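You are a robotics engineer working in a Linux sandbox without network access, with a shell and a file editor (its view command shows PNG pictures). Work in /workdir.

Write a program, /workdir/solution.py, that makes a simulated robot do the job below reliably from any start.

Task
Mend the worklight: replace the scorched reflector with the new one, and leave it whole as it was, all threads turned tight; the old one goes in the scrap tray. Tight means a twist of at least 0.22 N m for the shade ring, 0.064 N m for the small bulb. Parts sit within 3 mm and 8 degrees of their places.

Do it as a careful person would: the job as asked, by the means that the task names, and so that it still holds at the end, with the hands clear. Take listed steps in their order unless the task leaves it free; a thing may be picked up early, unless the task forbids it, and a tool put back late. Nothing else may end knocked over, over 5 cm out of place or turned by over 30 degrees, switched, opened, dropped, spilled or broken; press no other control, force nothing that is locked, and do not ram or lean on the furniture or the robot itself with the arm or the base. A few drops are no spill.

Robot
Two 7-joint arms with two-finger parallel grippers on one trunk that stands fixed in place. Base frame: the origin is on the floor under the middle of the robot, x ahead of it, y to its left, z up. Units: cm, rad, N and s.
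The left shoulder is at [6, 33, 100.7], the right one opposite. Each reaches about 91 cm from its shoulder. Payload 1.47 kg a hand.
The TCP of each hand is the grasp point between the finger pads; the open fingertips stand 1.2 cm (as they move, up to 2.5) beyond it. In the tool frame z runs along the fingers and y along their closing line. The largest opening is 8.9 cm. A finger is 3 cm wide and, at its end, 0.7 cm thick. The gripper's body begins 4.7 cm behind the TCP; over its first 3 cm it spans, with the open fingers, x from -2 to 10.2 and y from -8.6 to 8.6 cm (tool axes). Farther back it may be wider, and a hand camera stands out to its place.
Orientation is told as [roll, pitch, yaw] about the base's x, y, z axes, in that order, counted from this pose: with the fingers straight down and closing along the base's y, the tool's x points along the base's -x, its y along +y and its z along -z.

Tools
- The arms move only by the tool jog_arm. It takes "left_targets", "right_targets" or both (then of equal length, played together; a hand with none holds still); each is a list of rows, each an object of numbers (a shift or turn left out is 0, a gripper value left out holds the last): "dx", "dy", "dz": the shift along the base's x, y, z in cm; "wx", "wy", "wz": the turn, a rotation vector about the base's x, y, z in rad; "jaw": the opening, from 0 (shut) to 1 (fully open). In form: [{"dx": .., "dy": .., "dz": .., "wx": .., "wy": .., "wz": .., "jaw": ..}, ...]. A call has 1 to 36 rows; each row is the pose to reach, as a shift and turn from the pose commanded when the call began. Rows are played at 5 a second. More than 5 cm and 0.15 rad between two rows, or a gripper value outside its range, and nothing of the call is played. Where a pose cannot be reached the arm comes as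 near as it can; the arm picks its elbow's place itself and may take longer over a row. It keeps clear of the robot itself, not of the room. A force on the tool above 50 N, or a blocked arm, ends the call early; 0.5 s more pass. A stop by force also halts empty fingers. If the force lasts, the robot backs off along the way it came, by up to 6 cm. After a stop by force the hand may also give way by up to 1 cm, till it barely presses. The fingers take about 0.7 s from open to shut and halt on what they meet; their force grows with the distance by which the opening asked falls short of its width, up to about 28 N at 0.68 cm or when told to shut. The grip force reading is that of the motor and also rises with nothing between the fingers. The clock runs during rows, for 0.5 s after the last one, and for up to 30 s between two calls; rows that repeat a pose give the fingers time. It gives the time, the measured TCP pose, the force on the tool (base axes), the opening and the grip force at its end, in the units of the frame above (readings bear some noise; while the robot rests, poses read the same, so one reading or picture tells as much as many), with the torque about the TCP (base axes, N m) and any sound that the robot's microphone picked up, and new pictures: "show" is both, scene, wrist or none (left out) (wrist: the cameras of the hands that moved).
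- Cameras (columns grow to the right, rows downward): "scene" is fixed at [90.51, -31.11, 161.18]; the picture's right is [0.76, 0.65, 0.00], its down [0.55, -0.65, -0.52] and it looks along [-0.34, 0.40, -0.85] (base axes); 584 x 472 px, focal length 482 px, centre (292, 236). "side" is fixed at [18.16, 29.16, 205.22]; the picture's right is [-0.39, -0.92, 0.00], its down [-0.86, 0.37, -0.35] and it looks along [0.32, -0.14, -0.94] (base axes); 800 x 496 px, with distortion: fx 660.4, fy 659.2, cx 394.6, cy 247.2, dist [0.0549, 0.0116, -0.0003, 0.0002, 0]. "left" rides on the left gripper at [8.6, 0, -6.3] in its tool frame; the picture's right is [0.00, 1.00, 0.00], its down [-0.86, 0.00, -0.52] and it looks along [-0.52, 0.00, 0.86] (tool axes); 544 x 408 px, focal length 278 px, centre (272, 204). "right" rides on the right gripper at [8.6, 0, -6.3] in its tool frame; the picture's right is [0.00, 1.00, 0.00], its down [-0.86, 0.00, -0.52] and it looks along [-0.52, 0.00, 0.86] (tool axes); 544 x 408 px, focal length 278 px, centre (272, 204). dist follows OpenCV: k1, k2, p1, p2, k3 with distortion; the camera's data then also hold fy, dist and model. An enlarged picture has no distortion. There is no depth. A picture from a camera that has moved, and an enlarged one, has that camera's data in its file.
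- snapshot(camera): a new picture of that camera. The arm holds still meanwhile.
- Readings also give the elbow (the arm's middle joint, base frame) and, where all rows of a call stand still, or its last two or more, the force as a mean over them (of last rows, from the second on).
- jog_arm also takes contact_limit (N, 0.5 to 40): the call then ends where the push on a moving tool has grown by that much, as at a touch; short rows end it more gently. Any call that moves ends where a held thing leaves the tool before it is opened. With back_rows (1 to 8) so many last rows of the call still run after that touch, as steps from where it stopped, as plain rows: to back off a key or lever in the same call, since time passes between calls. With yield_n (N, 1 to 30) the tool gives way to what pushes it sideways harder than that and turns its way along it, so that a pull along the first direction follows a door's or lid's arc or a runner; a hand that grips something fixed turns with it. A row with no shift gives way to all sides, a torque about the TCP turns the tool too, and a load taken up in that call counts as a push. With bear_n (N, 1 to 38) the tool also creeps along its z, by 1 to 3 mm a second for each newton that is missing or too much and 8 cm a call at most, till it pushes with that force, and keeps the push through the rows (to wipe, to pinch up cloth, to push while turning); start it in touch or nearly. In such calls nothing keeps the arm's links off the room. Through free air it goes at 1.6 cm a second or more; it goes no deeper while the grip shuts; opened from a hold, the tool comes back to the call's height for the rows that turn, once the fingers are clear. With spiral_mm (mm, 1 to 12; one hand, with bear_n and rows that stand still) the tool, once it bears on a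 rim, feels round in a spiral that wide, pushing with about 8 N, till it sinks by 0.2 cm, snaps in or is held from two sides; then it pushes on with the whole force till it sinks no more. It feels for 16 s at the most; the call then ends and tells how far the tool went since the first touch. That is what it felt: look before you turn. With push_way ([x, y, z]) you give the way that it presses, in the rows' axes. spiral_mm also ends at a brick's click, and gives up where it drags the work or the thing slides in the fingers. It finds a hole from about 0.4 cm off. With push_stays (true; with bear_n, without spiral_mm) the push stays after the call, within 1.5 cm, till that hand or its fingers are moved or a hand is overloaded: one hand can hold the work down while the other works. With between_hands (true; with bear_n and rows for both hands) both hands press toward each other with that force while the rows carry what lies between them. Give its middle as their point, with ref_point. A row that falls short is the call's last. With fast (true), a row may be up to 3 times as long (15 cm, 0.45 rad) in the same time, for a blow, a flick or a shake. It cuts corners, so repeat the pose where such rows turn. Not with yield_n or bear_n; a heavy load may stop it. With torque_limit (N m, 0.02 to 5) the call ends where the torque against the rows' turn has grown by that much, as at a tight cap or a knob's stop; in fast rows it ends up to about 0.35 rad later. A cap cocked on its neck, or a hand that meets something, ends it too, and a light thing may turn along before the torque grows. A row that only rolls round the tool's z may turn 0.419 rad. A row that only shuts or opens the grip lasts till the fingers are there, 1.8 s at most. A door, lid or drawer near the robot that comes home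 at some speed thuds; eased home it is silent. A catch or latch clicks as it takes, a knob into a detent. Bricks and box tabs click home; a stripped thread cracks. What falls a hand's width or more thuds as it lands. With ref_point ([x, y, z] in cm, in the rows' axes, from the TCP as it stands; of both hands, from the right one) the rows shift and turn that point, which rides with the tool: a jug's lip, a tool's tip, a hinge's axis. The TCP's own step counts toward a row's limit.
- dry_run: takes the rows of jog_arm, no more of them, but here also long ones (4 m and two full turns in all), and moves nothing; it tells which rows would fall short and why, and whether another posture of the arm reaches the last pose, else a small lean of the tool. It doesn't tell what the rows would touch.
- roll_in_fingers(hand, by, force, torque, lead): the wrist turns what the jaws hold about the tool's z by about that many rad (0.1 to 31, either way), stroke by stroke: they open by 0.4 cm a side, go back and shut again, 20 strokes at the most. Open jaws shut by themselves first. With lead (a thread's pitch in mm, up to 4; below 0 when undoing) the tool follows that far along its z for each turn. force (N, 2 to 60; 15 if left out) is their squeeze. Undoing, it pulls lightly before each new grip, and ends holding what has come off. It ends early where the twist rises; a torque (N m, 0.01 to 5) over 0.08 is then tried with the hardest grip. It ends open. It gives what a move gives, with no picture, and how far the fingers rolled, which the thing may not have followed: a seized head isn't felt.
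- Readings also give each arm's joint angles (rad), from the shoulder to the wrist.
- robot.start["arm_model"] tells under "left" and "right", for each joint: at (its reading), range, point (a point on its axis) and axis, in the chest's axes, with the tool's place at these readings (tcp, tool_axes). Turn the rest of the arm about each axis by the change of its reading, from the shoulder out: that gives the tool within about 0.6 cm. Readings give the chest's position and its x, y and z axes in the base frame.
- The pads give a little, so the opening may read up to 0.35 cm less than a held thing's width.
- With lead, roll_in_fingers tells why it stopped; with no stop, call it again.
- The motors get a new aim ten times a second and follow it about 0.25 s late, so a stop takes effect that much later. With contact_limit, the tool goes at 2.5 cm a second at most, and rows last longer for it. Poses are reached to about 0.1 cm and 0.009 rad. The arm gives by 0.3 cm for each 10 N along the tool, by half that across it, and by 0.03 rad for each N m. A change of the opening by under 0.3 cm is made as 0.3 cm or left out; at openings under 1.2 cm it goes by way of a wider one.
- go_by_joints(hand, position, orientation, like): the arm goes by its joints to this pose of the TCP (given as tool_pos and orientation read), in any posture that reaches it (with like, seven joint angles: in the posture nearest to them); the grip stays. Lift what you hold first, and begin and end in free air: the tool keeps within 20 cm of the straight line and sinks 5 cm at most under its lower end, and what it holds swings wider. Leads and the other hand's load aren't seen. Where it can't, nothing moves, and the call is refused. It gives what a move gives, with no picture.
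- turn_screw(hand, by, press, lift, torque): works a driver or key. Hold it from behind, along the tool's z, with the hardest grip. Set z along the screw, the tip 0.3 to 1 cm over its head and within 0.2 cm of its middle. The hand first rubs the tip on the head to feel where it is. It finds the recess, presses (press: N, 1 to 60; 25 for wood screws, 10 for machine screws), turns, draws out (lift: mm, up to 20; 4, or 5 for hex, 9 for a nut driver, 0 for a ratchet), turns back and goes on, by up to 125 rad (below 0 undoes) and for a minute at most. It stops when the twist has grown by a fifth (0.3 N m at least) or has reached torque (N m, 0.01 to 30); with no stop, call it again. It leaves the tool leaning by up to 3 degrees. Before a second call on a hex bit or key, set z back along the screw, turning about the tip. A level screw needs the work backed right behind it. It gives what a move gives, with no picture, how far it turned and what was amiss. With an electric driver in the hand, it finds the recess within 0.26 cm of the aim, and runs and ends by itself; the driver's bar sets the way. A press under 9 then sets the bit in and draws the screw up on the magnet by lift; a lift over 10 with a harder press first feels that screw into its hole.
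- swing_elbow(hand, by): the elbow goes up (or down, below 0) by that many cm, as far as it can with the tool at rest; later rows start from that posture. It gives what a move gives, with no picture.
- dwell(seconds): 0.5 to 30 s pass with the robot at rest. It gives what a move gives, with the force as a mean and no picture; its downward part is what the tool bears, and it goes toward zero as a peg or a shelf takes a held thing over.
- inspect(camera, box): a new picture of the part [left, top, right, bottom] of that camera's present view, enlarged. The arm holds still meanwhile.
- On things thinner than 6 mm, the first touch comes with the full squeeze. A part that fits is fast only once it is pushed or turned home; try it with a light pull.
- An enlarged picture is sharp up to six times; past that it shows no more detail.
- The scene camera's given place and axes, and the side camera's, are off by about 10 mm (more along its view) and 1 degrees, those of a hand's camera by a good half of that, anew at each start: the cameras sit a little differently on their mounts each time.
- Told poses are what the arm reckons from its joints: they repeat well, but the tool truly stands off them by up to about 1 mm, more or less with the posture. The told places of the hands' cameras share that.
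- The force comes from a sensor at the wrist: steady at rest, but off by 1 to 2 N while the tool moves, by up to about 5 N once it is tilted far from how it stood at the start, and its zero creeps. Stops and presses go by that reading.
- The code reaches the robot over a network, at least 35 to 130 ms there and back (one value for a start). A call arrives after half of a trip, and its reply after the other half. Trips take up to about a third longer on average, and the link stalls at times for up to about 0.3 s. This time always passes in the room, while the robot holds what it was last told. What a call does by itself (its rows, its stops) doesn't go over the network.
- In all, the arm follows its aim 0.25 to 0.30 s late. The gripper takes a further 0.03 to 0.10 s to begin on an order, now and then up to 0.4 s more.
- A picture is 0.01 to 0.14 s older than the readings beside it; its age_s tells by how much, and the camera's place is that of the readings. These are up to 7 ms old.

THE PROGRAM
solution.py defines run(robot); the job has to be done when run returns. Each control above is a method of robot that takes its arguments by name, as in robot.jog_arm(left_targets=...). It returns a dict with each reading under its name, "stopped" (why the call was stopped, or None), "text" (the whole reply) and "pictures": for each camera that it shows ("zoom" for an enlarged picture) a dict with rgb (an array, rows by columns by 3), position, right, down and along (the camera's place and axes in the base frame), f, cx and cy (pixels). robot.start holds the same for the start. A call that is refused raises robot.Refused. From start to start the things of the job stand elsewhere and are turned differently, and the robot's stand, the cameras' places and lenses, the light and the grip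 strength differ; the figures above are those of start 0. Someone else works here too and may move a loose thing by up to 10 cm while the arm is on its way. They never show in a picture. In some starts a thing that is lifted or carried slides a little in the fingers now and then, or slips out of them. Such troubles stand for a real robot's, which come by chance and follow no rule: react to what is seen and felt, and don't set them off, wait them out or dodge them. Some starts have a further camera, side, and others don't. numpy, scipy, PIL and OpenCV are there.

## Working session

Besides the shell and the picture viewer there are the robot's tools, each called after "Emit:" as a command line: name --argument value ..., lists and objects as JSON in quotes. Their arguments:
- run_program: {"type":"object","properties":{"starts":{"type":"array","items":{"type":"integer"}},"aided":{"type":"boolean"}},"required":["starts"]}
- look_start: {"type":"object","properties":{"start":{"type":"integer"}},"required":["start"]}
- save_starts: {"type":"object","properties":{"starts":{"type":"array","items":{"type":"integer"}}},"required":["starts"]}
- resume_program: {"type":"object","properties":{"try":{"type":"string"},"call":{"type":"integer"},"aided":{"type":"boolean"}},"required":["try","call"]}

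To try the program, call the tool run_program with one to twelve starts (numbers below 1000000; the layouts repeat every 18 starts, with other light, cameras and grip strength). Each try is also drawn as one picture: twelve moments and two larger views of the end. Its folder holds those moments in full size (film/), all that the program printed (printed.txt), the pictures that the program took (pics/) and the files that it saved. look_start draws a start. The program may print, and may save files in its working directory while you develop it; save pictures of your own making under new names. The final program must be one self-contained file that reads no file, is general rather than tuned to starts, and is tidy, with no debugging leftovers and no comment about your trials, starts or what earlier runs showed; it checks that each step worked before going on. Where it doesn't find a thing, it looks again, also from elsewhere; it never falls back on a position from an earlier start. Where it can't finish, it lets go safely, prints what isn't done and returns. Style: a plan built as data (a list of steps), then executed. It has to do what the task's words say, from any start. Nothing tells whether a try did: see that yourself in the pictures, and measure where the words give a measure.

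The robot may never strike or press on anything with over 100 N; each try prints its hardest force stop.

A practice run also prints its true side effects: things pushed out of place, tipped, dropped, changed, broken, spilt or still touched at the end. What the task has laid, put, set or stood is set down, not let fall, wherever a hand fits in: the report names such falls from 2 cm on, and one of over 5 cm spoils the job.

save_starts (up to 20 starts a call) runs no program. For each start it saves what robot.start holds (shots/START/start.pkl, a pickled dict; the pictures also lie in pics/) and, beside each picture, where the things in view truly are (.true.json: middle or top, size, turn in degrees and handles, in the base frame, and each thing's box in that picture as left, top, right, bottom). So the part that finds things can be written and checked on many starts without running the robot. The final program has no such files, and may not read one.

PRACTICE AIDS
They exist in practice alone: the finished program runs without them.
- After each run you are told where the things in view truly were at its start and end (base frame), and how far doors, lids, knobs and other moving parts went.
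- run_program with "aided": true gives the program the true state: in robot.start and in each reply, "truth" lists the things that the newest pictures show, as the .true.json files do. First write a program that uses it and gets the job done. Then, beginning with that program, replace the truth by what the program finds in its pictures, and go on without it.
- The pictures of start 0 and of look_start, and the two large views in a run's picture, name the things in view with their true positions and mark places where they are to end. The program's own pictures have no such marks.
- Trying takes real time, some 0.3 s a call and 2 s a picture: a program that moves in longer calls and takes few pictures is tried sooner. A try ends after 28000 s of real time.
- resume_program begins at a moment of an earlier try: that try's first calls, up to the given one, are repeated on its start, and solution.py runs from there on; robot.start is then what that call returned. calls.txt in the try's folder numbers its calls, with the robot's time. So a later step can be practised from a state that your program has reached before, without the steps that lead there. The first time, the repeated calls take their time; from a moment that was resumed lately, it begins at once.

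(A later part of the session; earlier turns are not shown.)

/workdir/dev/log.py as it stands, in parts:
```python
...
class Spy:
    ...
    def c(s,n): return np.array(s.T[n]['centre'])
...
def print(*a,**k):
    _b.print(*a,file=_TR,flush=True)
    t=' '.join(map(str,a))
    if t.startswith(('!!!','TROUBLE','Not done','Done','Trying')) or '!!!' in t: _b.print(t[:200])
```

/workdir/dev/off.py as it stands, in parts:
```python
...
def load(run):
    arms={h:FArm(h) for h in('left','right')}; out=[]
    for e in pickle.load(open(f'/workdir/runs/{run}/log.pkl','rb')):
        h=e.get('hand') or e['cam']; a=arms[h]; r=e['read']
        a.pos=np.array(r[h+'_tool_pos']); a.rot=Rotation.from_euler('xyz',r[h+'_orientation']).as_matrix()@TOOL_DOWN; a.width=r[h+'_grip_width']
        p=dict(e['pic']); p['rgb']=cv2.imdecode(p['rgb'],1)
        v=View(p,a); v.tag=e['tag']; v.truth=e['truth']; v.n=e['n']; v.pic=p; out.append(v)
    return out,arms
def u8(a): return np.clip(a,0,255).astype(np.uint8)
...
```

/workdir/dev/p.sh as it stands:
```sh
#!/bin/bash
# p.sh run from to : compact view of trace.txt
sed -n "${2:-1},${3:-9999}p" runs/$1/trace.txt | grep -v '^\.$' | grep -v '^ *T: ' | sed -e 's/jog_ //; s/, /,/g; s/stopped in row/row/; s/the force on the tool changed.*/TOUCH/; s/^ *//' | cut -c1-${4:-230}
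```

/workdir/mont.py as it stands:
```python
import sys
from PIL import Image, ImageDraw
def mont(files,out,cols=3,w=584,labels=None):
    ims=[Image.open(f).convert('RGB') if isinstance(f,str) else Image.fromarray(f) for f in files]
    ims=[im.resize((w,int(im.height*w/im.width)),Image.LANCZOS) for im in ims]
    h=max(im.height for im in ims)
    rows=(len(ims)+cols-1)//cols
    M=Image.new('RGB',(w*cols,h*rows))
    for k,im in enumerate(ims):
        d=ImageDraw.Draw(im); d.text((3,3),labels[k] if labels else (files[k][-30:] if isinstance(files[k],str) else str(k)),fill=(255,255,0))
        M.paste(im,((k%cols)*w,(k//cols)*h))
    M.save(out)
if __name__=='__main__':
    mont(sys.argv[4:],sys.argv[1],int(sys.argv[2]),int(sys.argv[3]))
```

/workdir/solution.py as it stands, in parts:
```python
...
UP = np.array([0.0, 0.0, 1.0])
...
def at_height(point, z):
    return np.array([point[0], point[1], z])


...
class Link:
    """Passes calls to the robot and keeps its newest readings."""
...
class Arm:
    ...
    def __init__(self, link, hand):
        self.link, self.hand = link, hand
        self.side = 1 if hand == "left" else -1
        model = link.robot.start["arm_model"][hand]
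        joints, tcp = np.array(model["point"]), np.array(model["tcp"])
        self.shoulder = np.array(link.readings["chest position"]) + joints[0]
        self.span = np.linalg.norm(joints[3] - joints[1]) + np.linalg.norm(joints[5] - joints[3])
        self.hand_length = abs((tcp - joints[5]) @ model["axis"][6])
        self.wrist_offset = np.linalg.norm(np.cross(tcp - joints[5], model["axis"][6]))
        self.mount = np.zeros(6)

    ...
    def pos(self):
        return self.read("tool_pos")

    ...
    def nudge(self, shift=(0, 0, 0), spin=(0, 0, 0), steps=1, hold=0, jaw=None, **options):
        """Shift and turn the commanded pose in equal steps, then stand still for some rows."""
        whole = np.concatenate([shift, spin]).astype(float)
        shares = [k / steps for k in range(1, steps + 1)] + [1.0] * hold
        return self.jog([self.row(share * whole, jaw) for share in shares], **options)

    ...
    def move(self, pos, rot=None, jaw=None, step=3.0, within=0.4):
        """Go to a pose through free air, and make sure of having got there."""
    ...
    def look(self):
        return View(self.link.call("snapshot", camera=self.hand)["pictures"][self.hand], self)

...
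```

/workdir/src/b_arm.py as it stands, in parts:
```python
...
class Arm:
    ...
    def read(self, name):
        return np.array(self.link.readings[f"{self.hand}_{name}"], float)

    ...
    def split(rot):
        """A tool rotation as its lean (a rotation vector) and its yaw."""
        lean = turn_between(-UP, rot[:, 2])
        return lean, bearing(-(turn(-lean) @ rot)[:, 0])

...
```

Emit:
run_program --starts '[23,27,19,20,22,24]' --aided true

```text
start 23: the program ran to its end; ended at 682 s after 311 calls; force stops 0; side effects: none; picture: runs/022_start23/film.png
truly, at the start (base frame, cm): worklight middle [72.0, 12.3, 77.3], turned -86.0 degrees; new reflector middle [69.6, 35.8, 73.5], turned 103.0 degrees; shade ring middle [72.0, 12.3, 81.5], turned -86.0 degrees; small bulb middle [72.0, 12.3, 84.3], turned -86.0 degrees; wire guard middle [72.0, 12.3, 85.4], turned -86.0 degrees; scorched reflector middle [72.0, 12.3, 81.9], turned -86.0 degrees; scrap tray top [73.0, -31.3, 72.4], turned -91.0 degrees
truly, at the end (base frame, cm): worklight middle [72.0, 12.4, 77.3], turned -87.0 degrees; new reflector middle [72.0, 12.3, 81.9], turned 82.0 degrees; shade ring middle [72.0, 12.4, 81.5], turned -103.0 degrees; small bulb middle [72.0, 12.4, 84.3], turned 101.0 degrees; wire guard middle [72.0, 12.4, 85.4], turned -87.0 degrees; scorched reflector middle [73.9, -29.6, 73.9], turned -125.0 degrees; scrap tray top [73.0, -30.8, 72.4], turned -91.0 degrees
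truly, parts that move: right box flap turns from 0 (shut) to 212 (open) degrees: 212 at the start, 212 to 212 on the way, 212 at the end; outlet switch turns from -12 (shut) to 12 (open) degrees: -12 at the start, -12 to -12 on the way, -12 at the end; lamp switch turns from -12 (shut) to 12 (open) degrees: -12 at the start, -12 to -12 on the way, -12 at the end; top bench drawer slides from 0 (shut) to 414 (open) mm: 0 at the start, 0 to 0 on the way, 0 at the end; pliers handle turns from 0 (shut) to 36 (open) degrees: 0 at the start, 0 to 0 on the way, 0 at the end
HOLD [ 0.03 -0.11  2.87] was [0.   0.   2.45] tilt 0 !!! SLID
HOLD [-0.65  6.47  4.25] was [-1.25  6.65  4.05] tilt 2 !!! SLID

start 27: the program ran to its end; ended at 393 s after 203 calls; force stops 0; side effects: none; picture: runs/022_start27/film.png
truly, at the start (base frame, cm): worklight middle [65.7, -17.7, 77.3], turned -118.0 degrees; new reflector middle [66.2, 17.6, 73.5], turned 1.0 degrees; shade ring middle [65.7, -17.7, 81.5], turned -118.0 degrees; small bulb middle [65.7, -17.7, 84.3], turned -118.0 degrees; wire guard middle [65.7, -17.7, 85.4], turned -118.0 degrees; scorched reflector middle [65.7, -17.7, 81.9], turned -118.0 degrees; scrap tray top [70.6, -45.0, 72.4], turned -82.0 degrees; scrap tray middle [70.6, -45.0, 73.7], turned -82.0 degrees
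truly, at the end (base frame, cm): worklight middle [65.7, -17.7, 77.3], turned -118.0 degrees; new reflector middle [65.7, -17.7, 81.9], turned -57.0 degrees; shade ring middle [66.1, -27.1, 72.9], turned 136.0 degrees; small bulb middle [66.0, 2.0, 75.7], turned -113.0 degrees; wire guard middle [74.8, -27.5, 75.6], turned 161.0 degrees; scorched reflector middle [70.5, -45.6, 73.9], turned -139.0 degrees; scrap tray top [70.6, -45.0, 72.4], turned -82.0 degrees; scrap tray middle [70.6, -45.0, 73.7], turned -82.0 degrees; black lamp plug middle [88.5, -50.9, 72.7], turned -150.0 degrees; worklight leaflet middle [95.0, -20.0, 85.3], turned -90.0 degrees; outlet switch middle [96.9, -45.2, 75.9], turned to -12.0 degrees (shut -12.0, open 12.0)
truly, parts that move: pliers handle turns from 0 (shut) to 36 (open) degrees: 0 at the start, 0 to 0 on the way, 0 at the end; outlet switch turns from -12 (shut) to 12 (open) degrees: -12 at the start, -12 to -12 on the way, -12 at the end; lamp switch turns from -12 (shut) to 12 (open) degrees: -12 at the start, -12 to -12 on the way, -12 at the end; top bench drawer slides from 0 (shut) to 414 (open) mm: 0 at the start, 0 to 0 on the way, 0 at the end
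HOLD [-0.07  0.    6.53] was [0.  0.  4.6] tilt 5 !!! SLID
HOLD [-0.23  6.51  4.15] was [-0.61  6.65  4.05] tilt 1 !!! SLID
TROUBLE touched

start 19: the program ran to its end; ended at 398 s after 186 calls; force stops 0; side effects: lamp reflector is still touched; picture: runs/022_start19/film.png
truly, at the start (base frame, cm): worklight middle [64.7, -0.4, 77.3], turned -125.0 degrees; new reflector middle [66.3, 21.7, 73.5], turned -4.0 degrees; shade ring middle [64.7, -0.4, 81.5], turned -125.0 degrees; small bulb middle [64.7, -0.4, 84.3], turned -125.0 degrees; wire guard middle [64.7, -0.4, 85.4], turned -125.0 degrees; scorched reflector middle [64.7, -0.4, 81.9], turned -125.0 degrees; scrap tray top [70.9, -25.4, 72.4], turned -80.0 degrees
truly, at the end (base frame, cm): worklight middle [64.7, -0.4, 77.3], turned -125.0 degrees; new reflector middle [64.7, -0.5, 83.9], turned -23.0 degrees; shade ring middle [69.0, -52.0, 72.9], turned 119.0 degrees; small bulb middle [64.0, -43.9, 75.7], turned 22.0 degrees; wire guard middle [74.1, -43.0, 75.6], turned -166.0 degrees; scorched reflector middle [72.1, -25.0, 73.9], turned -159.0 degrees; scrap tray top [70.9, -25.4, 72.4], turned -80.0 degrees; white plug middle [89.7, 15.0, 73.7], turned 85.0 degrees; orange tester screwdriver middle [83.0, 25.1, 72.6], turned -12.0 degrees; white plug middle [87.8, 19.1, 73.3], turned -151.0 degrees; white plug middle [87.2, 22.9, 74.0], turned 161.0 degrees; white plug middle [93.5, 14.2, 73.7], turned -82.0 degrees; steel colander middle [92.5, 20.6, 76.3], turned -117.0 degrees; worklight leaflet middle [95.1, -11.3, 85.3], turned -89.0 degrees; white plug middle [94.3, 18.7, 73.3], turned 150.0 degrees; white plug middle [91.5, 25.7, 73.4], turned 137.0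 degrees
truly, parts that move: outlet switch turns from -12 (shut) to 12 (open) degrees: -12 at the start, -12 to -12 on the way, -12 at the end; lamp switch turns from -12 (shut) to 12 (open) degrees: -12 at the start, -12 to -12 on the way, -12 at the end; top bench drawer slides from 0 (shut) to 414 (open) mm: 0 at the start, 0 to 0 on the way, 0 at the end; middle bench drawer slides from 0 (shut) to 414 (open) mm: 0 at the start, 0 to 0 on the way, 0 at the end; kitchen scale tare button slides from 0 (shut) to 2 (open) mm: -0 at the start, -0 to -0 on the way, -0 at the end
HOLD [ 0.04 -0.08  5.79] was [0.  0.  5.4] tilt 1 !!! SLID
HOLD [ 0.02 -0.05  2.93] was [0.   0.   2.45] tilt 1 !!! SLID
TROUBLE put

start 20: the program ran to its end; ended at 648 s after 311 calls; force stops 0; side effects: none; picture: runs/022_start20/film.png
truly, at the start (base frame, cm): worklight middle [61.9, 7.0, 77.3], turned -89.0 degrees; new reflector middle [61.5, 31.0, 73.5], turned 82.0 degrees; shade ring middle [61.9, 7.0, 81.5], turned -89.0 degrees; small bulb middle [61.9, 7.0, 84.3], turned -89.0 degrees; wire guard middle [61.9, 7.0, 85.4], turned -89.0 degrees; scorched reflector middle [61.9, 7.0, 81.9], turned -89.0 degrees; scrap tray top [64.8, -18.1, 72.4], turned -81.0 degrees; scrap tray middle [64.8, -18.1, 73.7], turned -81.0 degrees
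truly, at the end (base frame, cm): worklight middle [61.9, 7.0, 77.3], turned -92.0 degrees; new reflector middle [61.8, 7.1, 81.9], turned 57.0 degrees; shade ring middle [61.9, 7.0, 81.5], turned -104.0 degrees; small bulb middle [61.9, 7.0, 84.3], turned 87.0 degrees; wire guard middle [61.9, 7.0, 85.4], turned -90.0 degrees; scorched reflector middle [65.1, -18.1, 73.9], turned -25.0 degrees; scrap tray top [64.8, -18.1, 72.4], turned -81.0 degrees
truly, parts that move: outlet switch turns from -12 (shut) to 12 (open) degrees: -12 at the start, -12 to -12 on the way, -12 at the end

start 22: the program ran to its end; ended at 313 s after 113 calls; force stops 0; side effects: lamp ring is still touched; picture: runs/022_start22/film.png
truly, at the start (base frame, cm): worklight middle [49.5, -5.9, 77.3], turned -139.0 degrees; new reflector middle [50.6, 18.2, 73.5], turned -138.0 degrees; shade ring middle [49.5, -5.9, 81.5], turned -139.0 degrees; small bulb middle [49.5, -5.9, 84.3], turned -139.0 degrees; wire guard middle [49.5, -5.9, 85.4], turned -139.0 degrees; scorched reflector middle [49.5, -5.9, 81.9], turned -139.0 degrees; scrap tray top [53.9, -35.1, 72.4], turned -93.0 degrees; scrap tray middle [53.9, -35.1, 73.7], turned -93.0 degrees
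truly, at the end (base frame, cm): worklight middle [49.5, -5.9, 77.3], turned -139.0 degrees; new reflector middle [50.6, 18.2, 73.5], turned -138.0 degrees; shade ring middle [49.5, -5.9, 82.2], turned 58.0 degrees; small bulb middle [61.1, 8.1, 75.7], turned -179.0 degrees; wire guard middle [58.0, -17.0, 75.6], turned 138.0 degrees; scorched reflector middle [49.5, -5.9, 81.9], turned -139.0 degrees; scrap tray top [53.9, -35.1, 72.4], turned -93.0 degrees; worklight leaflet middle [78.4, -16.3, 85.3], turned -83.0 degrees; white plug middle [74.7, 10.0, 73.7], turned 85.0 degrees; scrap tray middle [53.9, -35.1, 73.7], turned -93.0 degrees; orange tester screwdriver middle [68.0, 20.1, 72.6], turned -12.0 degrees; white plug middle [72.8, 14.1, 73.3], turned -151.0 degrees; white plug middle [72.2, 17.9, 74.0], turned 161.0 degrees; white plug middle [78.5, 9.2, 73.7], turned -82.0 degrees; steel colander middle [77.5, 15.6, 76.3], turned -117.0 degrees; white plug middle [79.3, 13.7, 73.3], turned 150.0 degrees
truly, parts that move: pliers handle turns from 0 (shut) to 36 (open) degrees: 0 at the start, 0 to 0 on the way, 0 at the end; outlet switch turns from -12 (shut) to 12 (open) degrees: -12 at the start, -12 to -12 on the way, -12 at the end
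TROUBLE not off

start 24: the program crashed; ended at 308 s after 145 calls; force stops 0; side effects: lamp scorched is still touched; picture: runs/022_start24/film.png
truly, at the start (base frame, cm): worklight middle [49.7, 2.9, 77.3], turned -125.0 degrees; new reflector middle [50.3, 29.6, 73.5], turned 98.0 degrees; shade ring middle [49.7, 2.9, 81.5], turned -125.0 degrees; small bulb middle [49.7, 2.9, 84.3], turned -125.0 degrees; wire guard middle [49.7, 2.9, 85.4], turned -125.0 degrees; scorched reflector middle [49.7, 2.9, 81.9], turned -125.0 degrees; scrap tray top [52.6, -29.4, 72.4], turned -96.0 degrees; scrap tray middle [52.6, -29.4, 73.7], turned -96.0 degrees; orange tester screwdriver middle [68.0, 25.1, 72.6], turned -12.0 degrees; worklight leaflet middle [79.2, -11.3, 85.3], turned -90.0 degrees; white plug middle [72.2, 22.9, 74.0], turned 161.0 degrees
truly, at the end (base frame, cm): worklight middle [49.7, 2.9, 77.3], turned -126.0 degrees; new reflector middle [50.3, 29.6, 73.5], turned 98.0 degrees; shade ring middle [48.0, 16.0, 72.9], turned -179.0 degrees; small bulb middle [60.0, 13.1, 75.7], turned -9.0 degrees; wire guard middle [56.0, -10.0, 75.6], turned -131.0 degrees; scorched reflector middle [49.8, 3.0, 85.5], turned -125.0 degrees; scrap tray top [52.6, -29.4, 72.4], turned -96.0 degrees; orange tester screwdriver middle [68.0, 25.1, 72.6], turned -12.0 degrees; white plug middle [74.7, 15.0, 73.7], turned 85.0 degrees; white plug middle [72.8, 19.1, 73.3], turned -151.0 degrees; steel colander middle [77.5, 20.6, 76.3], turned -117.0 degrees; white plug middle [78.5, 14.2, 73.7], turned -82.0 degrees; white plug middle [76.5, 25.7, 73.4], turned 137.0 degrees; white plug middle [78.7, 22.2, 74.3], turned -72.0 degrees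; worklight leaflet middle [79.2, -11.3, 85.3], turned -90.0 degrees; white plug middle [82.4, 18.0, 74.7], turned -21.0 degrees
truly, parts that move: pliers handle turns from 0 (shut) to 36 (open) degrees: 0 at the start, 0 to 0 on the way, 0 at the end; outlet switch turns from -12 (shut) to 12 (open) degrees: -12 at the start, -12 to -12 on the way, -12 at the end
Traceback (most recent call last):
  File "solution.py", line 905, in run
    j.take(j.old,j.tray.foot+.4*UP); j.scrap(j.old)
                                     ~~~~~~~^^^^^^^
  File "solution.py", line 874, in scrap
    foot=self.tray.foot+.4*UP; self.put(part,foot,self.best_yaw(part.hold,part,foot,4.),0,4.); self.let_go(part,'tray')
                               ~~~~~~~~^^^^^^^^^^^^^^^^^^^^^^^^^^^^^^^^^^^^^^^^^^^^^^^^^^^^^^
  File "solution.py", line 859, in put
    h=part.hold; arm=h.arm; pos,rot=h.pose(foot,yaw); print('PUT',part.name,foot,round(arm.roll_of(pos,rot),2))
                                    ~~~~~~^^^^^^^^^^
  File "solution.py", line 495, in pose
    rot = tool_rotation(yaw) @ turn(turn_between(self.axis, -UP))
          ~~~~~~~~~~~~~^^^^^
  File "solution.py", line 59, in tool_rotation
    return turn(lean * np.cross(heading(toward), UP)) @ turn(yaw * UP) @ TOOL_DOWN
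                                                             ~~~~^~~~
TypeError: unsupported operand type(s) for *: 'NoneType' and 'float'
```

```bash
cd /workdir; f(){ sed 's/\] \[.*\] F/] F/'; }; echo 27; dev/p.sh 022_start27 | grep -B9 -A9 "tilt 5" | cut -c1-170; dev/p.sh 022_start27 | tail -n 9 | cut -c1-170; echo 19; dev/p.sh 022_start19 | tail -n 8| cut -c1-170; tail -n 8 runs/022_start19/trace.txt | grep T: | cut -c1-150; echo 22; dev/p.sh 022_start22 | tail -n 5 | cut -c1-420
```

```text
27
#44 r t71 [65.72,-17.79,93.46] [-0.003,0.002,-2.894] F [0.6,0.6,-0.1] T 0.02 w 7.0 j7 0.321  
#45 r t72 [65.71,-17.79,93.42] [-0.003,0.0,-2.894] F [0.0,0.1,-0.2] T 0.02 w 7.0 j7 0.319  
#46 r t76 [65.6,-17.63,86.22] [0.001,-0.002,-2.89] F [0.1,0.1,-0.4] T 0.0 w 7.0 j7 0.356 {'contact_limit': 4} 
#47 r t76 [65.78,-17.7,86.43] [0.001,0.0,-2.89] F [0.0,0.1,-0.2] T 0.01 w 7.0 j7 0.353  
#48 r t79 [65.76,-17.66,86.46] [0.0,0.0,-2.888] F [0.17,0.19,-0.17] T 0.02 w 5.24 j7 0.363  
#51 r t80 [65.77,-17.66,86.46] [0.0,0.0,-2.888] F [0.77,0.39,-2.33] T 0.05 w 5.24 j7 0.361  
#52 r t81 [65.77,-17.66,86.46] [0.0,0.0,-2.887] F [0.85,0.58,-5.09] T 0.08 w 5.24 j7 0.361  
#53 r t82 [65.78,-17.68,86.87] [0.0,0.0,-2.89] F [-0.1,0.03,-0.46] T 0.01 w 5.24 j7 0.36  ['heard: pop']
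#54 r t85 [65.76,-17.67,93.88] [0.002,0.0,-2.889] F [0.0,0.3,-0.8] T 0.0 w 5.24 j7 0.312  
HOLD [-0.07  0.    6.53] was [0.  0.  4.6] tilt 5 !!! SLID
PUT wire guard [ 75. -28.  72.] 4.34
#57 r t88 [75.05,-28.06,93.84] [0.002,0.002,2.019] F [0.0,0.3,-0.6] T 0.0 w 5.24 j7 1.339  
#58 r t90 [74.99,-28.11,81.51] [0.002,0.004,2.01] F [0.0,0.1,-0.9] T 0.0 w 5.24 j7 1.417  
HOLD [-0.25 -0.02  6.46] was [-0.07  0.    6.53] tilt 7 
#61 r t91 [75.11,-28.26,81.56] [-0.009,-0.005,2.01] F [-0.3,0.0,-0.7] T 0.0 w 5.24 j7 1.41  
#62 r t92 [75.11,-28.16,81.37] [0.002,0.0,2.012] F [0.0,0.4,-0.7] T 0.0 w 5.24 j7 1.412  
#63 r t92 [75.1,-28.23,81.54] [0.002,0.002,2.012] F [0.0,0.1,-0.7] T 0.0 w 5.24 j7 1.412  
#64 r t94 [75.09,-28.27,78.93] [0.002,-0.002,2.018] F [0.2,-0.2,-0.5] T 0.0 w 5.24 j7 1.408 {'contact_limit': 3} 
#65 r t96 [75.1,-28.26,78.75] [0.002,-0.002,2.018] F [0.1,0.3,-0.2] T 0.01 w 5.24 j7 1.408 {'contact_limit': 2} ['row 4 (right hand): TOUCH
DOWN [ 0.01  0.12 -0.08]
#191 r t383 [63.71,-11.42,84.51] [0.002,0.159,-2.888] F [-0.48,0.15,0.06] T -0.01 w 2.2 j7 0.183  
#192 r t384 [63.69,-11.44,87.7] [0.002,0.159,-2.887] F [-0.7,0.1,-0.2] T -0.02 w 2.2 j7 0.175  
TAKE shade ring right [0.   0.   2.45] 4.74
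#195 r t388 [62.15,-31.08,87.13] [-0.004,-0.004,1.576] F [-0.2,0.4,0.2] T 0.0 w 6.8 j7 1.52  
#196 r t389 [62.06,-30.98,79.24] [-0.004,-0.005,1.578] F [-0.5,0.3,0.1] T 0.0 w 6.8 j7 1.489  
#199 r t390 [62.15,-31.04,79.24] [0.003,-0.002,1.579] F [-0.6,0.3,0.0] T 0.0 w 6.8 j7 1.491  
#200 r t392 [62.04,-30.99,75.62] [0.003,0.007,1.578] F [-0.9,0.2,-0.2] T -0.01 w 6.8 j7 1.487 {'contact_limit': 4} ['row 5 (right hand): TOUCH
TROUBLE touched
19
#175 l t393 [59.5,-3.54,87.83] [0.0,0.0,2.625] F [0.4,-0.6,-0.6] T 0.0 w 0.47 j7 0.552  
PUT new reflector [64.7 -0.4 80.4] 3.04
#178 l t394 [67.85,5.26,87.8] [0.003,0.0,2.623] F [0.0,-0.3,-1.2] T 0.0 w 0.47 j7 0.295  
HOLD [-0.07  6.43  4.02] was [0.   6.61 3.91] tilt 0 
#181 l t396 [68.07,5.22,87.94] [0.002,0.002,2.625] F [0.5,-0.5,-0.8] T -0.01 w 0.47 j7 0.29  
#182 l t396 [67.92,5.19,87.89] [0.002,0.0,2.623] F [0.3,0.1,-1.1] T 0.0 w 0.47 j7 0.295  
#183 l t398 [67.94,5.18,86.39] [0.002,0.0,2.623] F [0.3,0.1,-0.6] T 0.0 w 0.47 j7 0.302 {'contact_limit': 3} ['row 6 (left hand): TOUCH
TROUBLE put
      T: worklig [64.7 -0.4 72. ] y-125 t0 | scorche [ 72.1 -25.   72.4] y-159 t0 | new ref [64.6 -0.3 83.8] y-23 t0 | shade r [ 69.   -52.    71.95] 
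      T: worklig [64.7 -0.4 72. ] y-125 t0 | scorche [ 72.1 -25.   72.4] y-159 t0 | new ref [64.7 -0.5 82.4] y-23 t1 | shade r [ 69.   -52.    71.95] 
22
#105 r t219 [49.52,-5.85,83.05] [-0.002,-0.002,-2.581] F [-0.1,0.1,-0.4] T 0.01 w 6.8 j7 -0.044  
#106 r t221 [49.54,-5.88,83.07] [-0.002,-0.002,-2.583] F [-0.17,-0.02,-0.22] T -0.04 w 5.72 j7 -0.044  
#109 roll r t285 [49.58,-5.82,83.76] [0.0,-0.012,0.211] F [-0.07,0.23,-0.09] T 0.0 w 7.12 j7 -2.606 {'by': -30,'force': 20,'lead': -2.5} ['fingers rolled: -15.359','strokes: 6']
#110 roll r t313 [49.55,-5.79,83.83] [0.0,-0.004,1.281] F [-0.1,0.0,-0.1] T 0.01 w 5.6 j7 -3.063 {'by': -30,'force': 20,'lead': -2.5} ['fingers rolled: -0.611','strokes: 5','stopped: the arm has no room for the strokes']
TROUBLE not off
```

```bash
cd /workdir && grep -E "T: |^   #(19[0-9]|20[0-9]) " runs/022_start27/trace.txt | tail -n 12 | sed 's/.*| shade/shade/' | cut -c1-110; cat > dev/sh.py <<'E'
exec(open('/workdir/dev/off.py').read())
V,arms=load(sys.argv[1]); sel=sys.argv[2]
if sel=='list': print([(v.n,v.tag) for v in V if v.focal<280])
else:
    ns=[int(x) for x in sel.split(',')]; W=[v for n in ns for v in V if v.n==n]
    mont([u8(v.rgb) for v in W],'/workdir/v/a.png',int(sys.argv[3]),int(sys.argv[4]),[f'{v.n} {v.tag}' for v in W])
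E
python3 dev/sh.py 022_start27 list
```

```text
shade r [ 62.1  -31.    71.95] y136 t0 | small b [66.  2. 72.] y-113 t0 | wire gu [ 74.8  -27.5   71.95] y161 
shade r [ 62.1  -31.    71.95] y136 t0 | small b [66.  2. 72.] y-113 t0 | wire gu [ 74.8  -27.5   71.95] y161 
shade r [ 62.1  -31.    71.95] y136 t0 | small b [66.  2. 72.] y-113 t0 | wire gu [ 74.8  -27.5   71.95] y161 
   #191 jog_ r t383 [63.71, -11.42, 84.51] [0.002, 0.159, -2.888] F [-0.48, 0.15, 0.06] T -0.01 w 2.2 j7 0.183
   #192 jog_ r t384 [63.69, -11.44, 87.7] [0.002, 0.159, -2.887] F [-0.7, 0.1, -0.2] T -0.02 w 2.2 j7 0.175  
shade r [ 62.1  -31.    71.95] y136 t0 | small b [66.  2. 72.] y-113 t0 | wire gu [ 74.8  -27.5   71.95] y161 
   #195 jog_ r t388 [62.15, -31.08, 87.13] [-0.004, -0.004, 1.576] F [-0.2, 0.4, 0.2] T 0.0 w 6.8 j7 1.52  
   #196 jog_ r t389 [62.06, -30.98, 79.24] [-0.004, -0.005, 1.578] F [-0.5, 0.3, 0.1] T 0.0 w 6.8 j7 1.489  
shade r [ 62.1  -31.    71.95] y136 t0 | small b [66.  2. 72.] y-113 t0 | wire gu [ 74.8  -27.5   71.95] y161 
   #199 jog_ r t390 [62.15, -31.04, 79.24] [0.003, -0.002, 1.579] F [-0.6, 0.3, 0.0] T 0.0 w 6.8 j7 1.491  
   #200 jog_ r t392 [62.04, -30.99, 75.62] [0.003, 0.007, 1.578] F [-0.9, 0.2, -0.2] T -0.01 w 6.8 j7 1.487 {'
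shade r [ 66.1  -27.1   71.95] y136 t0 | small b [66.  2. 72.] y-113 t0 | wire gu [ 74.8  -27.5   71.95] y161 
[(6, 'survey'), (8, 'survey'), (10, 'survey'), (12, 'survey'), (18, 'cal:scorched reflector'), (21, 'cal:scorched reflector'), (24, 'cal:scorched reflector'), (30, 'cal:scorched reflector'), (33, 'cal:scorched reflector'), (36, 'cal:scorched reflector'), (42, 'hover:wire guard'), (49, 'grip:wire guard'), (55, 'held:wire guard'), (59, 'above:wire guard'), (66, 'down:wire guard'), (70, 'left:wire guard'), (74, 'hover:small bulb'), (81, 'grip:small bulb'), (84, 'off:small bulb'), (87, 'held:small bulb'), (92, 'above:small bulb'), (97, 'down:small bulb'), (101, 'left:small bulb'), (105, 'hover:shade ring'), (114, 'grip:shade ring'), (118, 'off:shade ring'), (121, 'held:shade ring'), (126, 'above:shade ring'), (132, 'down:shade ring'), (136, 'left:shade ring'), (140, 'hover:scorched reflector'), (147, 'grip:scorched reflector'), (150, 'held:scorched reflector'), (154, 'above:scorched reflector'), (159, 'down:scorched reflector'), (163, 'left:scorched reflector'), (168, 'hover:new reflector'), (174, 'grip:new reflector'), (177, 'held:new reflector'), (181, 'lamp:worklight'), (184, 'above:new reflector'), (189, 'down:new reflector'), (193, 'left:new reflector'), (197, 'hover:shade ring'), (201, 'trouble'), (202, 'trouble')]
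```

```bash
cd /workdir && python3 dev/sh.py 022_start27 49,55,59,66,136,197,201,202,184 3 544
```

```text
(no output)
```

View /workdir/v/a.png

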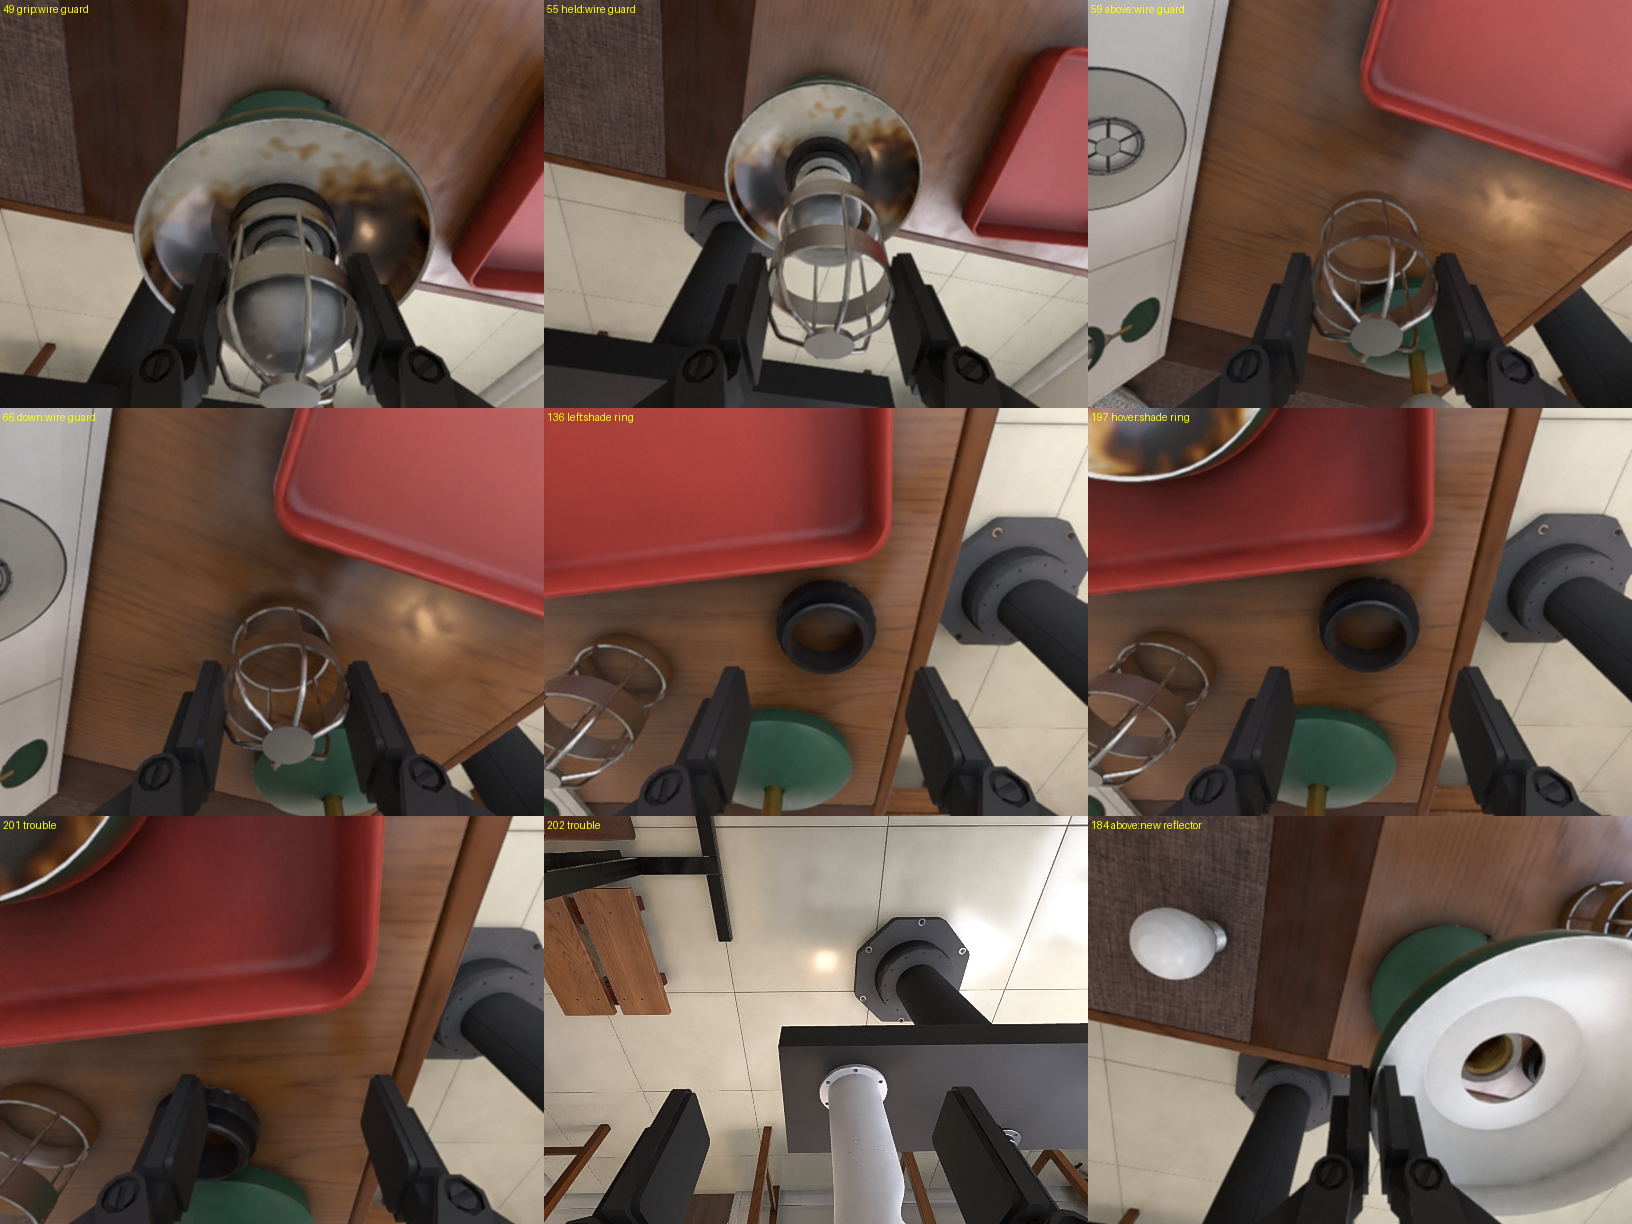

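```bash
cd /workdir && grep -E -A4 "^PUT (new|shade ring \[60.  11|small bulb \[59.9|wire guard \[59.9)" runs/021_start18/printed.txt | grep -v T: | cut -c1-110; python3 - <<'E'
import pickle
m=pickle.load(open('/workdir/shots/0/start.pkl','rb'))['arm_model']
open('/workdir/dev/model.py','w').write('ARM_MODEL='+repr({h:{k:(v.tolist() if hasattr(v,'tolist') else v) for k,v in m[h].items()} for h in m})+'\n')
E
cat > dev/e16.py <<'E'
def run(robot):
    robot.start.setdefault('arm_model',ARM_MODEL)
    spy=Spy(robot); link=Link(spy); a=Arm(link,'left'); spy.verbose=False
    a.look()
    name=min(('new reflector','shade ring','small bulb','wire guard'),key=lambda n:np.linalg.norm(spy.c(n)-a.pos-[0,0,-1]) if n in spy.T and spy.c(n)[2]>84.5 else 99)
    H={'new reflector':3,'shade ring':1.9,'small bulb':7.4,'wire guard':7.3}[name]
    top={'new reflector':82.6,'shade ring':82.6,'small bulb':82.6,'wire guard':82.6}[name]
    off=a.pos-(spy.c(name)-H/2*UP); L=spy.c('worklight'); rot=a.rot
    _b.print(name,off)
    for mode in('plain','yield'):
      for d in [(0,0),(.1,0),(.2,0),(.3,0),(-.1,0),(-.2,0),(-.3,0),(0,.15),(0,.3),(0,-.15),(0,-.3)] if mode=='plain' else [(.2,0),(-.3,0),(0,.3),(0,-.2),(.4,0)]:
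        p=at_height(L,top+.5)+off+[*d,0]
        a.move(p,rot,within=.06,step=1)
        if mode=='plain': r=a.nudge([0,0,-3],steps=25,contact_limit=2)
        else:
            r=a.nudge([0,0,-3],steps=25,contact_limit=2); z1=a.pos[2]-off[2]
            r=a.nudge(hold=14,bear_n=4,yield_n=1)
        a.nudge(hold=2)
        _b.print(mode,d,'at',(a.pos-off-L)[:2],'foot',round(a.pos[2]-off[2],2),'F',a.force,'T',a.read('wrist_torque'),a.read('orientation')[:2]*100,(round(z1,2),(r['stopped'] or '')[:50]) if mode!='plain' else '')
        a.move(at_height(a.pos,p[2]),step=.5)
    a.look(); _b.print(spy.c('worklight'),a.pos-(spy.c(name)-H/2*UP),spy.T[name]['tilt'])
E
cat src/*.py dev/log.py dev/model.py dev/e16.py > solution.py
```

```text
PUT new reflector [60.  11.2 80.4] 3.03
   #177 jog_ l t350 [62.45, 17.38, 87.95] [0.005, -0.004, 2.756] F [0.0, -0.3, -0.5] T 0.0 w 0.57 j7 -0.162  
HOLD [0.07 6.63 3.98] was [0.03 6.63 3.98] tilt 0 
   #180 jog_ l t351 [62.43, 17.31, 87.86] [-0.005, 0.003, 2.756] F [-0.3, 0.1, -0.7] T 0.0 w 0.57 j7 -0.154  
--
PUT shade ring [60.  11.2 81.3] 3.14
   #206 jog_ l t378 [60.03, 11.33, 87.02] [0.003, -0.009, 2.756] F [0.0, -0.3, 0.4] T 0.0 w 5.77 j7 -0.042  
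HOLD [0.   0.03 2.37] was [0.07 0.11 2.4 ] tilt 1 
   #209 jog_ l t379 [59.94, 11.22, 87.16] [-0.004, -0.002, 2.756] F [0.0, 0.1, 0.1] T 0.0 w 5.77 j7 -0.033  
--
PUT small bulb [59.9 11.2 82.1] 3.14
   #245 jog_ l t488 [59.95, 11.21, 90.2] [-0.001, -0.002, 2.759] F [0.0, -0.2, 0.1] T 0.0 w 4.39 j7 0.042  
HOLD [-0.03  0.03  5.5 ] was [-0.    0.1   5.51] tilt 0 
   #248 jog_ l t488 [59.91, 11.23, 90.21] [0.0, 0.0, 2.759] F [-0.3, -0.1, -0.1] T 0.0 w 4.39 j7 0.042  
--
PUT wire guard [59.9 11.2 81.9] 3.14
   #286 jog_ l t593 [59.87, 11.11, 93.99] [-0.005, -0.002, 2.757] F [-0.5, 0.1, -0.4] T 0.0 w 5.41 j7 0.059  
HOLD [-0.05  0.06  4.64] was [ 0.02 -0.06  4.74] tilt 0 
   #289 jog_ l t594 [59.89, 11.21, 94.03] [0.0, 0.009, 2.757] F [-0.3, -0.2, -0.4] T 0.0 w 5.41 j7 0.052  
```

Emit:
resume_program --try "runs/021_start18" --call 177 --aided true

```text
start 18: the program ran to its end; ended at 492 s after 83 calls; force stops 0; side effects: lamp reflector is still touched; picture: runs/023_start18/film.png
truly, at the start (base frame, cm): worklight middle [60.0, 11.2, 77.3], turned -48.0 degrees; new reflector middle [60.3, 31.2, 73.5], turned 154.0 degrees; shade ring middle [60.0, 11.2, 81.5], turned -48.0 degrees; small bulb middle [60.0, 11.2, 84.3], turned -48.0 degrees; wire guard middle [60.0, 11.2, 85.4], turned -48.0 degrees; scorched reflector middle [60.0, 11.2, 81.9], turned -48.0 degrees; scrap tray top [65.6, -11.7, 72.4], turned -102.0 degrees; scrap tray middle [65.6, -11.7, 73.7], turned -102.0 degrees
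truly, at the end (base frame, cm): worklight middle [60.0, 11.2, 77.3], turned -48.0 degrees; new reflector middle [60.4, 11.2, 84.7], turned 134.0 degrees; shade ring middle [60.0, 55.1, 72.9], turned -149.0 degrees; small bulb middle [64.0, 46.0, 75.7], turned -15.0 degrees; wire guard middle [74.0, 24.0, 75.6], turned -160.0 degrees; scorched reflector middle [66.5, -11.5, 73.9], turned 7.0 degrees; scrap tray top [65.6, -11.7, 72.4], turned -102.0 degrees; orange tester screwdriver middle [78.0, 35.1, 72.6], turned -12.0 degrees; white plug middle [84.7, 25.0, 73.7], turned 85.0 degrees; white plug middle [82.8, 29.1, 73.3], turned -151.0 degrees; white plug middle [82.2, 32.9, 74.0], turned 161.0 degrees; white plug middle [88.5, 24.2, 73.7], turned -82.0 degrees; steel colander middle [87.5, 30.6, 76.3], turned -117.0 degrees; white plug middle [89.3, 28.7, 73.3], turned 150.0 degrees; worklight leaflet middle [89.5, -0.4, 85.3], turned -90.0 degrees; white plug middle [86.5, 35.7, 73.4], turned 137.0 degrees
truly, parts that move: pliers handle turns from 0 (shut) to 36 (open) degrees: 0 at the start, 0 to 0 on the way, 0 at the end; outlet switch turns from -12 (shut) to 12 (open) degrees: -12 at the start, -12 to -12 on the way, -12 at the end
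new reflector [2.55 6.18 3.95]
plain (0, 0) at [ 0.01 -0.05] foot 80.37 F [-0.32  0.01  0.19] T [ 0.04 -0.04 -0.01] [ 0.4 -0.3] 
plain (0.1, 0) at [ 0.13 -0.03] foot 82.39 F [-0.64 -0.02 -0.53] T [ 0.03 -0.05 -0.02] [ 0.4 -0.3] 
plain (0.2, 0) at [0.22 0.03] foot 82.51 F [-0.27 -0.3  -0.47] T [ 0.1  -0.06  0.  ] [ 0.4 -0.3] 
plain (0.3, 0) at [0.34 0.05] foot 82.52 F [-0.74 -0.12  0.18] T [ 0.05 -0.08 -0.02] [ 0.4 -0.3] 
plain (-0.1, 0) at [-0.12 -0.01] foot 80.34 F [-0.13 -0.19  0.18] T [ 0.01 -0.05  0.  ] [ 1.  -0.7] 
plain (-0.2, 0) at [-0.14  0.  ] foot 80.38 F [-0.26 -0.16  0.49] T [ 0.02 -0.01 -0.01] [ 0.2 -0.1] 
plain (-0.3, 0) at [-0.25 -0.05] foot 80.37 F [ 0.12 -0.09  0.32] T [ 0.03 -0.03  0.01] [ 0.7 -0.7] 
plain (0, 0.15) at [-0.04  0.16] foot 80.35 F [-0.59 -0.17  0.19] T [ 0.05 -0.09  0.  ] [1. 0.] 
plain (0, 0.3) at [-0.    0.24] foot 82.34 F [-0.16 -1.47  0.48] T [-0.08 -0.01  0.04] [ 0.8 -0.5] 
plain (0, -0.15) at [-0.03 -0.08] foot 80.35 F [-0.02 -0.16  0.39] T [ 0.04 -0.03  0.  ] [0.7 0. ] 
plain (0, -0.3) at [ 0.04 -0.22] foot 82.43 F [-0.04 -0.05 -0.08] T [ 0.09 -0.02 -0.01] [ 0.9 -0.5] 
yield (0.2, 0) at [ 0.14 -0.01] foot 80.57 F [-0.38 -0.45 -0.76] T [ 0.11 -0.05 -0.01] [ 1.4 -1.1] (np.float64(82.51), '')
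yield (-0.3, 0) at [-0.19 -0.01] foot 80.25 F [0.07 0.79 3.02] T [-0.06  0.    0.01] [2.3 0.5] (np.float64(80.37), '')
yield (0, 0.3) at [0.01 0.14] foot 80.27 F [ 0.16 -0.32  3.37] T [0.   0.05 0.  ] [1.4 1.3] (np.float64(82.16), '')
yield (0, -0.2) at [-0.02 -0.17] foot 80.59 F [-0.52 -0.31 -0.32] T [ 0.09 -0.09 -0.01] [ 0.4 -0.3] (np.float64(82.46), '')
yield (0.4, 0) at [0.3  0.01] foot 82.13 F [-1.54 -0.08  0.16] T [ 0.05 -0.02 -0.07] [ 2.3 -1.6] (np.float64(82.47), '')
[60.  11.2 77.3] [2.55 6.18 3.74] 2
```

Emit:
resume_program --try "runs/021_start18" --call 206 --aided true

```text
start 18: the program ran to its end; ended at 488 s after 81 calls; force stops 0; side effects: lamp ring is still touched; picture: runs/024_start18/film.png
truly, at the start (base frame, cm): worklight middle [60.0, 11.2, 77.3], turned -48.0 degrees; new reflector middle [60.3, 31.2, 73.5], turned 154.0 degrees; shade ring middle [60.0, 11.2, 81.5], turned -48.0 degrees; small bulb middle [60.0, 11.2, 84.3], turned -48.0 degrees; wire guard middle [60.0, 11.2, 85.4], turned -48.0 degrees; scorched reflector middle [60.0, 11.2, 81.9], turned -48.0 degrees; scrap tray top [65.6, -11.7, 72.4], turned -102.0 degrees; scrap tray middle [65.6, -11.7, 73.7], turned -102.0 degrees
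truly, at the end (base frame, cm): worklight middle [59.8, 11.3, 77.3], turned -48.0 degrees; new reflector middle [59.7, 11.4, 81.9], turned 135.0 degrees; shade ring middle [60.4, 11.1, 83.7], turned 135.0 degrees; small bulb middle [64.0, 46.0, 75.7], turned -15.0 degrees; wire guard middle [74.0, 24.0, 75.6], turned -160.0 degrees; scorched reflector middle [66.5, -11.5, 73.9], turned 7.0 degrees; scrap tray top [65.6, -11.7, 72.4], turned -102.0 degrees; scrap tray middle [65.6, -11.7, 73.7], turned -102.0 degrees; white plug middle [84.7, 25.0, 73.7], turned 85.0 degrees; orange tester screwdriver middle [78.0, 35.1, 72.6], turned -12.0 degrees; worklight leaflet middle [89.5, -0.4, 85.3], turned -90.0 degrees; white plug middle [82.8, 29.1, 73.3], turned -151.0 degrees; white plug middle [82.2, 32.9, 74.0], turned 161.0 degrees; white plug middle [88.5, 24.2, 73.7], turned -82.0 degrees; steel colander middle [87.5, 30.6, 76.3], turned -117.0 degrees; white plug middle [89.3, 28.7, 73.3], turned 150.0 degrees
truly, parts that move: pliers handle turns from 0 (shut) to 36 (open) degrees: 0 at the start, 0 to 0 on the way, 0 at the end
shade ring [0.03 0.04 2.38]
plain (0, 0) at [-0.03  0.04] foot 81.39 F [-1.88 -0.15  0.13] T [0.05 0.02 0.  ] [ 0.4 -0.9] 
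plain (0.1, 0) at [ 0.15 -0.01] foot 82.55 F [-0.31  0.01  0.25] T [0.03 0.   0.  ] [ 0.4 -0.7] 
plain (0.2, 0) at [ 0.19 -0.02] foot 82.61 F [-0.38 -0.14  0.12] T [ 0.02 -0.04  0.  ] [ 0.4 -0.7] 
plain (0.3, 0) at [0.38 0.  ] foot 82.64 F [ 0.02 -0.34  0.41] T [0.05 0.   0.  ] [ 0.3 -0.7] 
plain (-0.1, 0) at [-0.07  0.05] foot 81.39 F [-0.22 -0.16  0.56] T [-0.01 -0.03  0.01] [ 0. -1.] 
plain (-0.2, 0) at [-0.15  0.02] foot 82.43 F [-0.48  0.48 -0.24] T [ 0.02 -0.07  0.  ] [ 1.  -0.9] 
plain (-0.3, 0) at [-0.27  0.02] foot 82.49 F [1.37 0.51 0.92] T [ 0.08 -0.04  0.  ] [-0.3 -0.8] 
plain (0, 0.15) at [-0.1   0.09] foot 81.41 F [-2.16 -0.95  0.92] T [ 0.13 -0.02  0.  ] [ 0.5 -0.9] 
plain (0, 0.3) at [0.04 0.31] foot 82.63 F [-0.7  -0.72  0.56] T [-0.01 -0.03  0.  ] [ 0.5 -1.4] 
plain (0, -0.15) at [ 0.05 -0.15] foot 82.65 F [-0.34 -0.09  0.11] T [ 0.06 -0.01  0.  ] [ 0.2 -0.3] 
plain (0, -0.3) at [ 0.03 -0.36] foot 82.64 F [ 0.11 -0.21  0.31] T [0.07 0.04 0.  ] [ 0.9 -0.9] 
yield (0.2, 0) at [0.23 0.  ] foot 82.63 F [-1.03  0.05  3.41] T [ 0.    0.04 -0.01] [-0.2 -1.2] (np.float64(82.65), '')
yield (-0.3, 0) at [-0.16  0.09] foot 81.41 F [ 0.64 -0.99  4.01] T [ 0.09 -0.03  0.01] [ 0.7 -0.9] (np.float64(82.15), '')
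yield (0, 0.3) at [-0.18  0.12] foot 81.41 F [ 0.14 -1.64 -0.43] T [0.05 0.01 0.  ] [ 0.3 -0.7] (np.float64(82.58), '')
yield (0, -0.2) at [ 0.03 -0.21] foot 82.64 F [-0.33 -0.68  2.98] T [ 0.03 -0.05  0.  ] [ 0.2 -1.7] (np.float64(82.67), '')
yield (0.4, 0) at [ 0.52 -0.04] foot 82.56 F [-0.68 -0.21  3.6 ] T [ 0.07 -0.01  0.  ] [ 0.4 -0.5] (np.float64(82.66), '')
[59.8 11.3 77.3] [-0.02  0.13  2.5 ] 4
```

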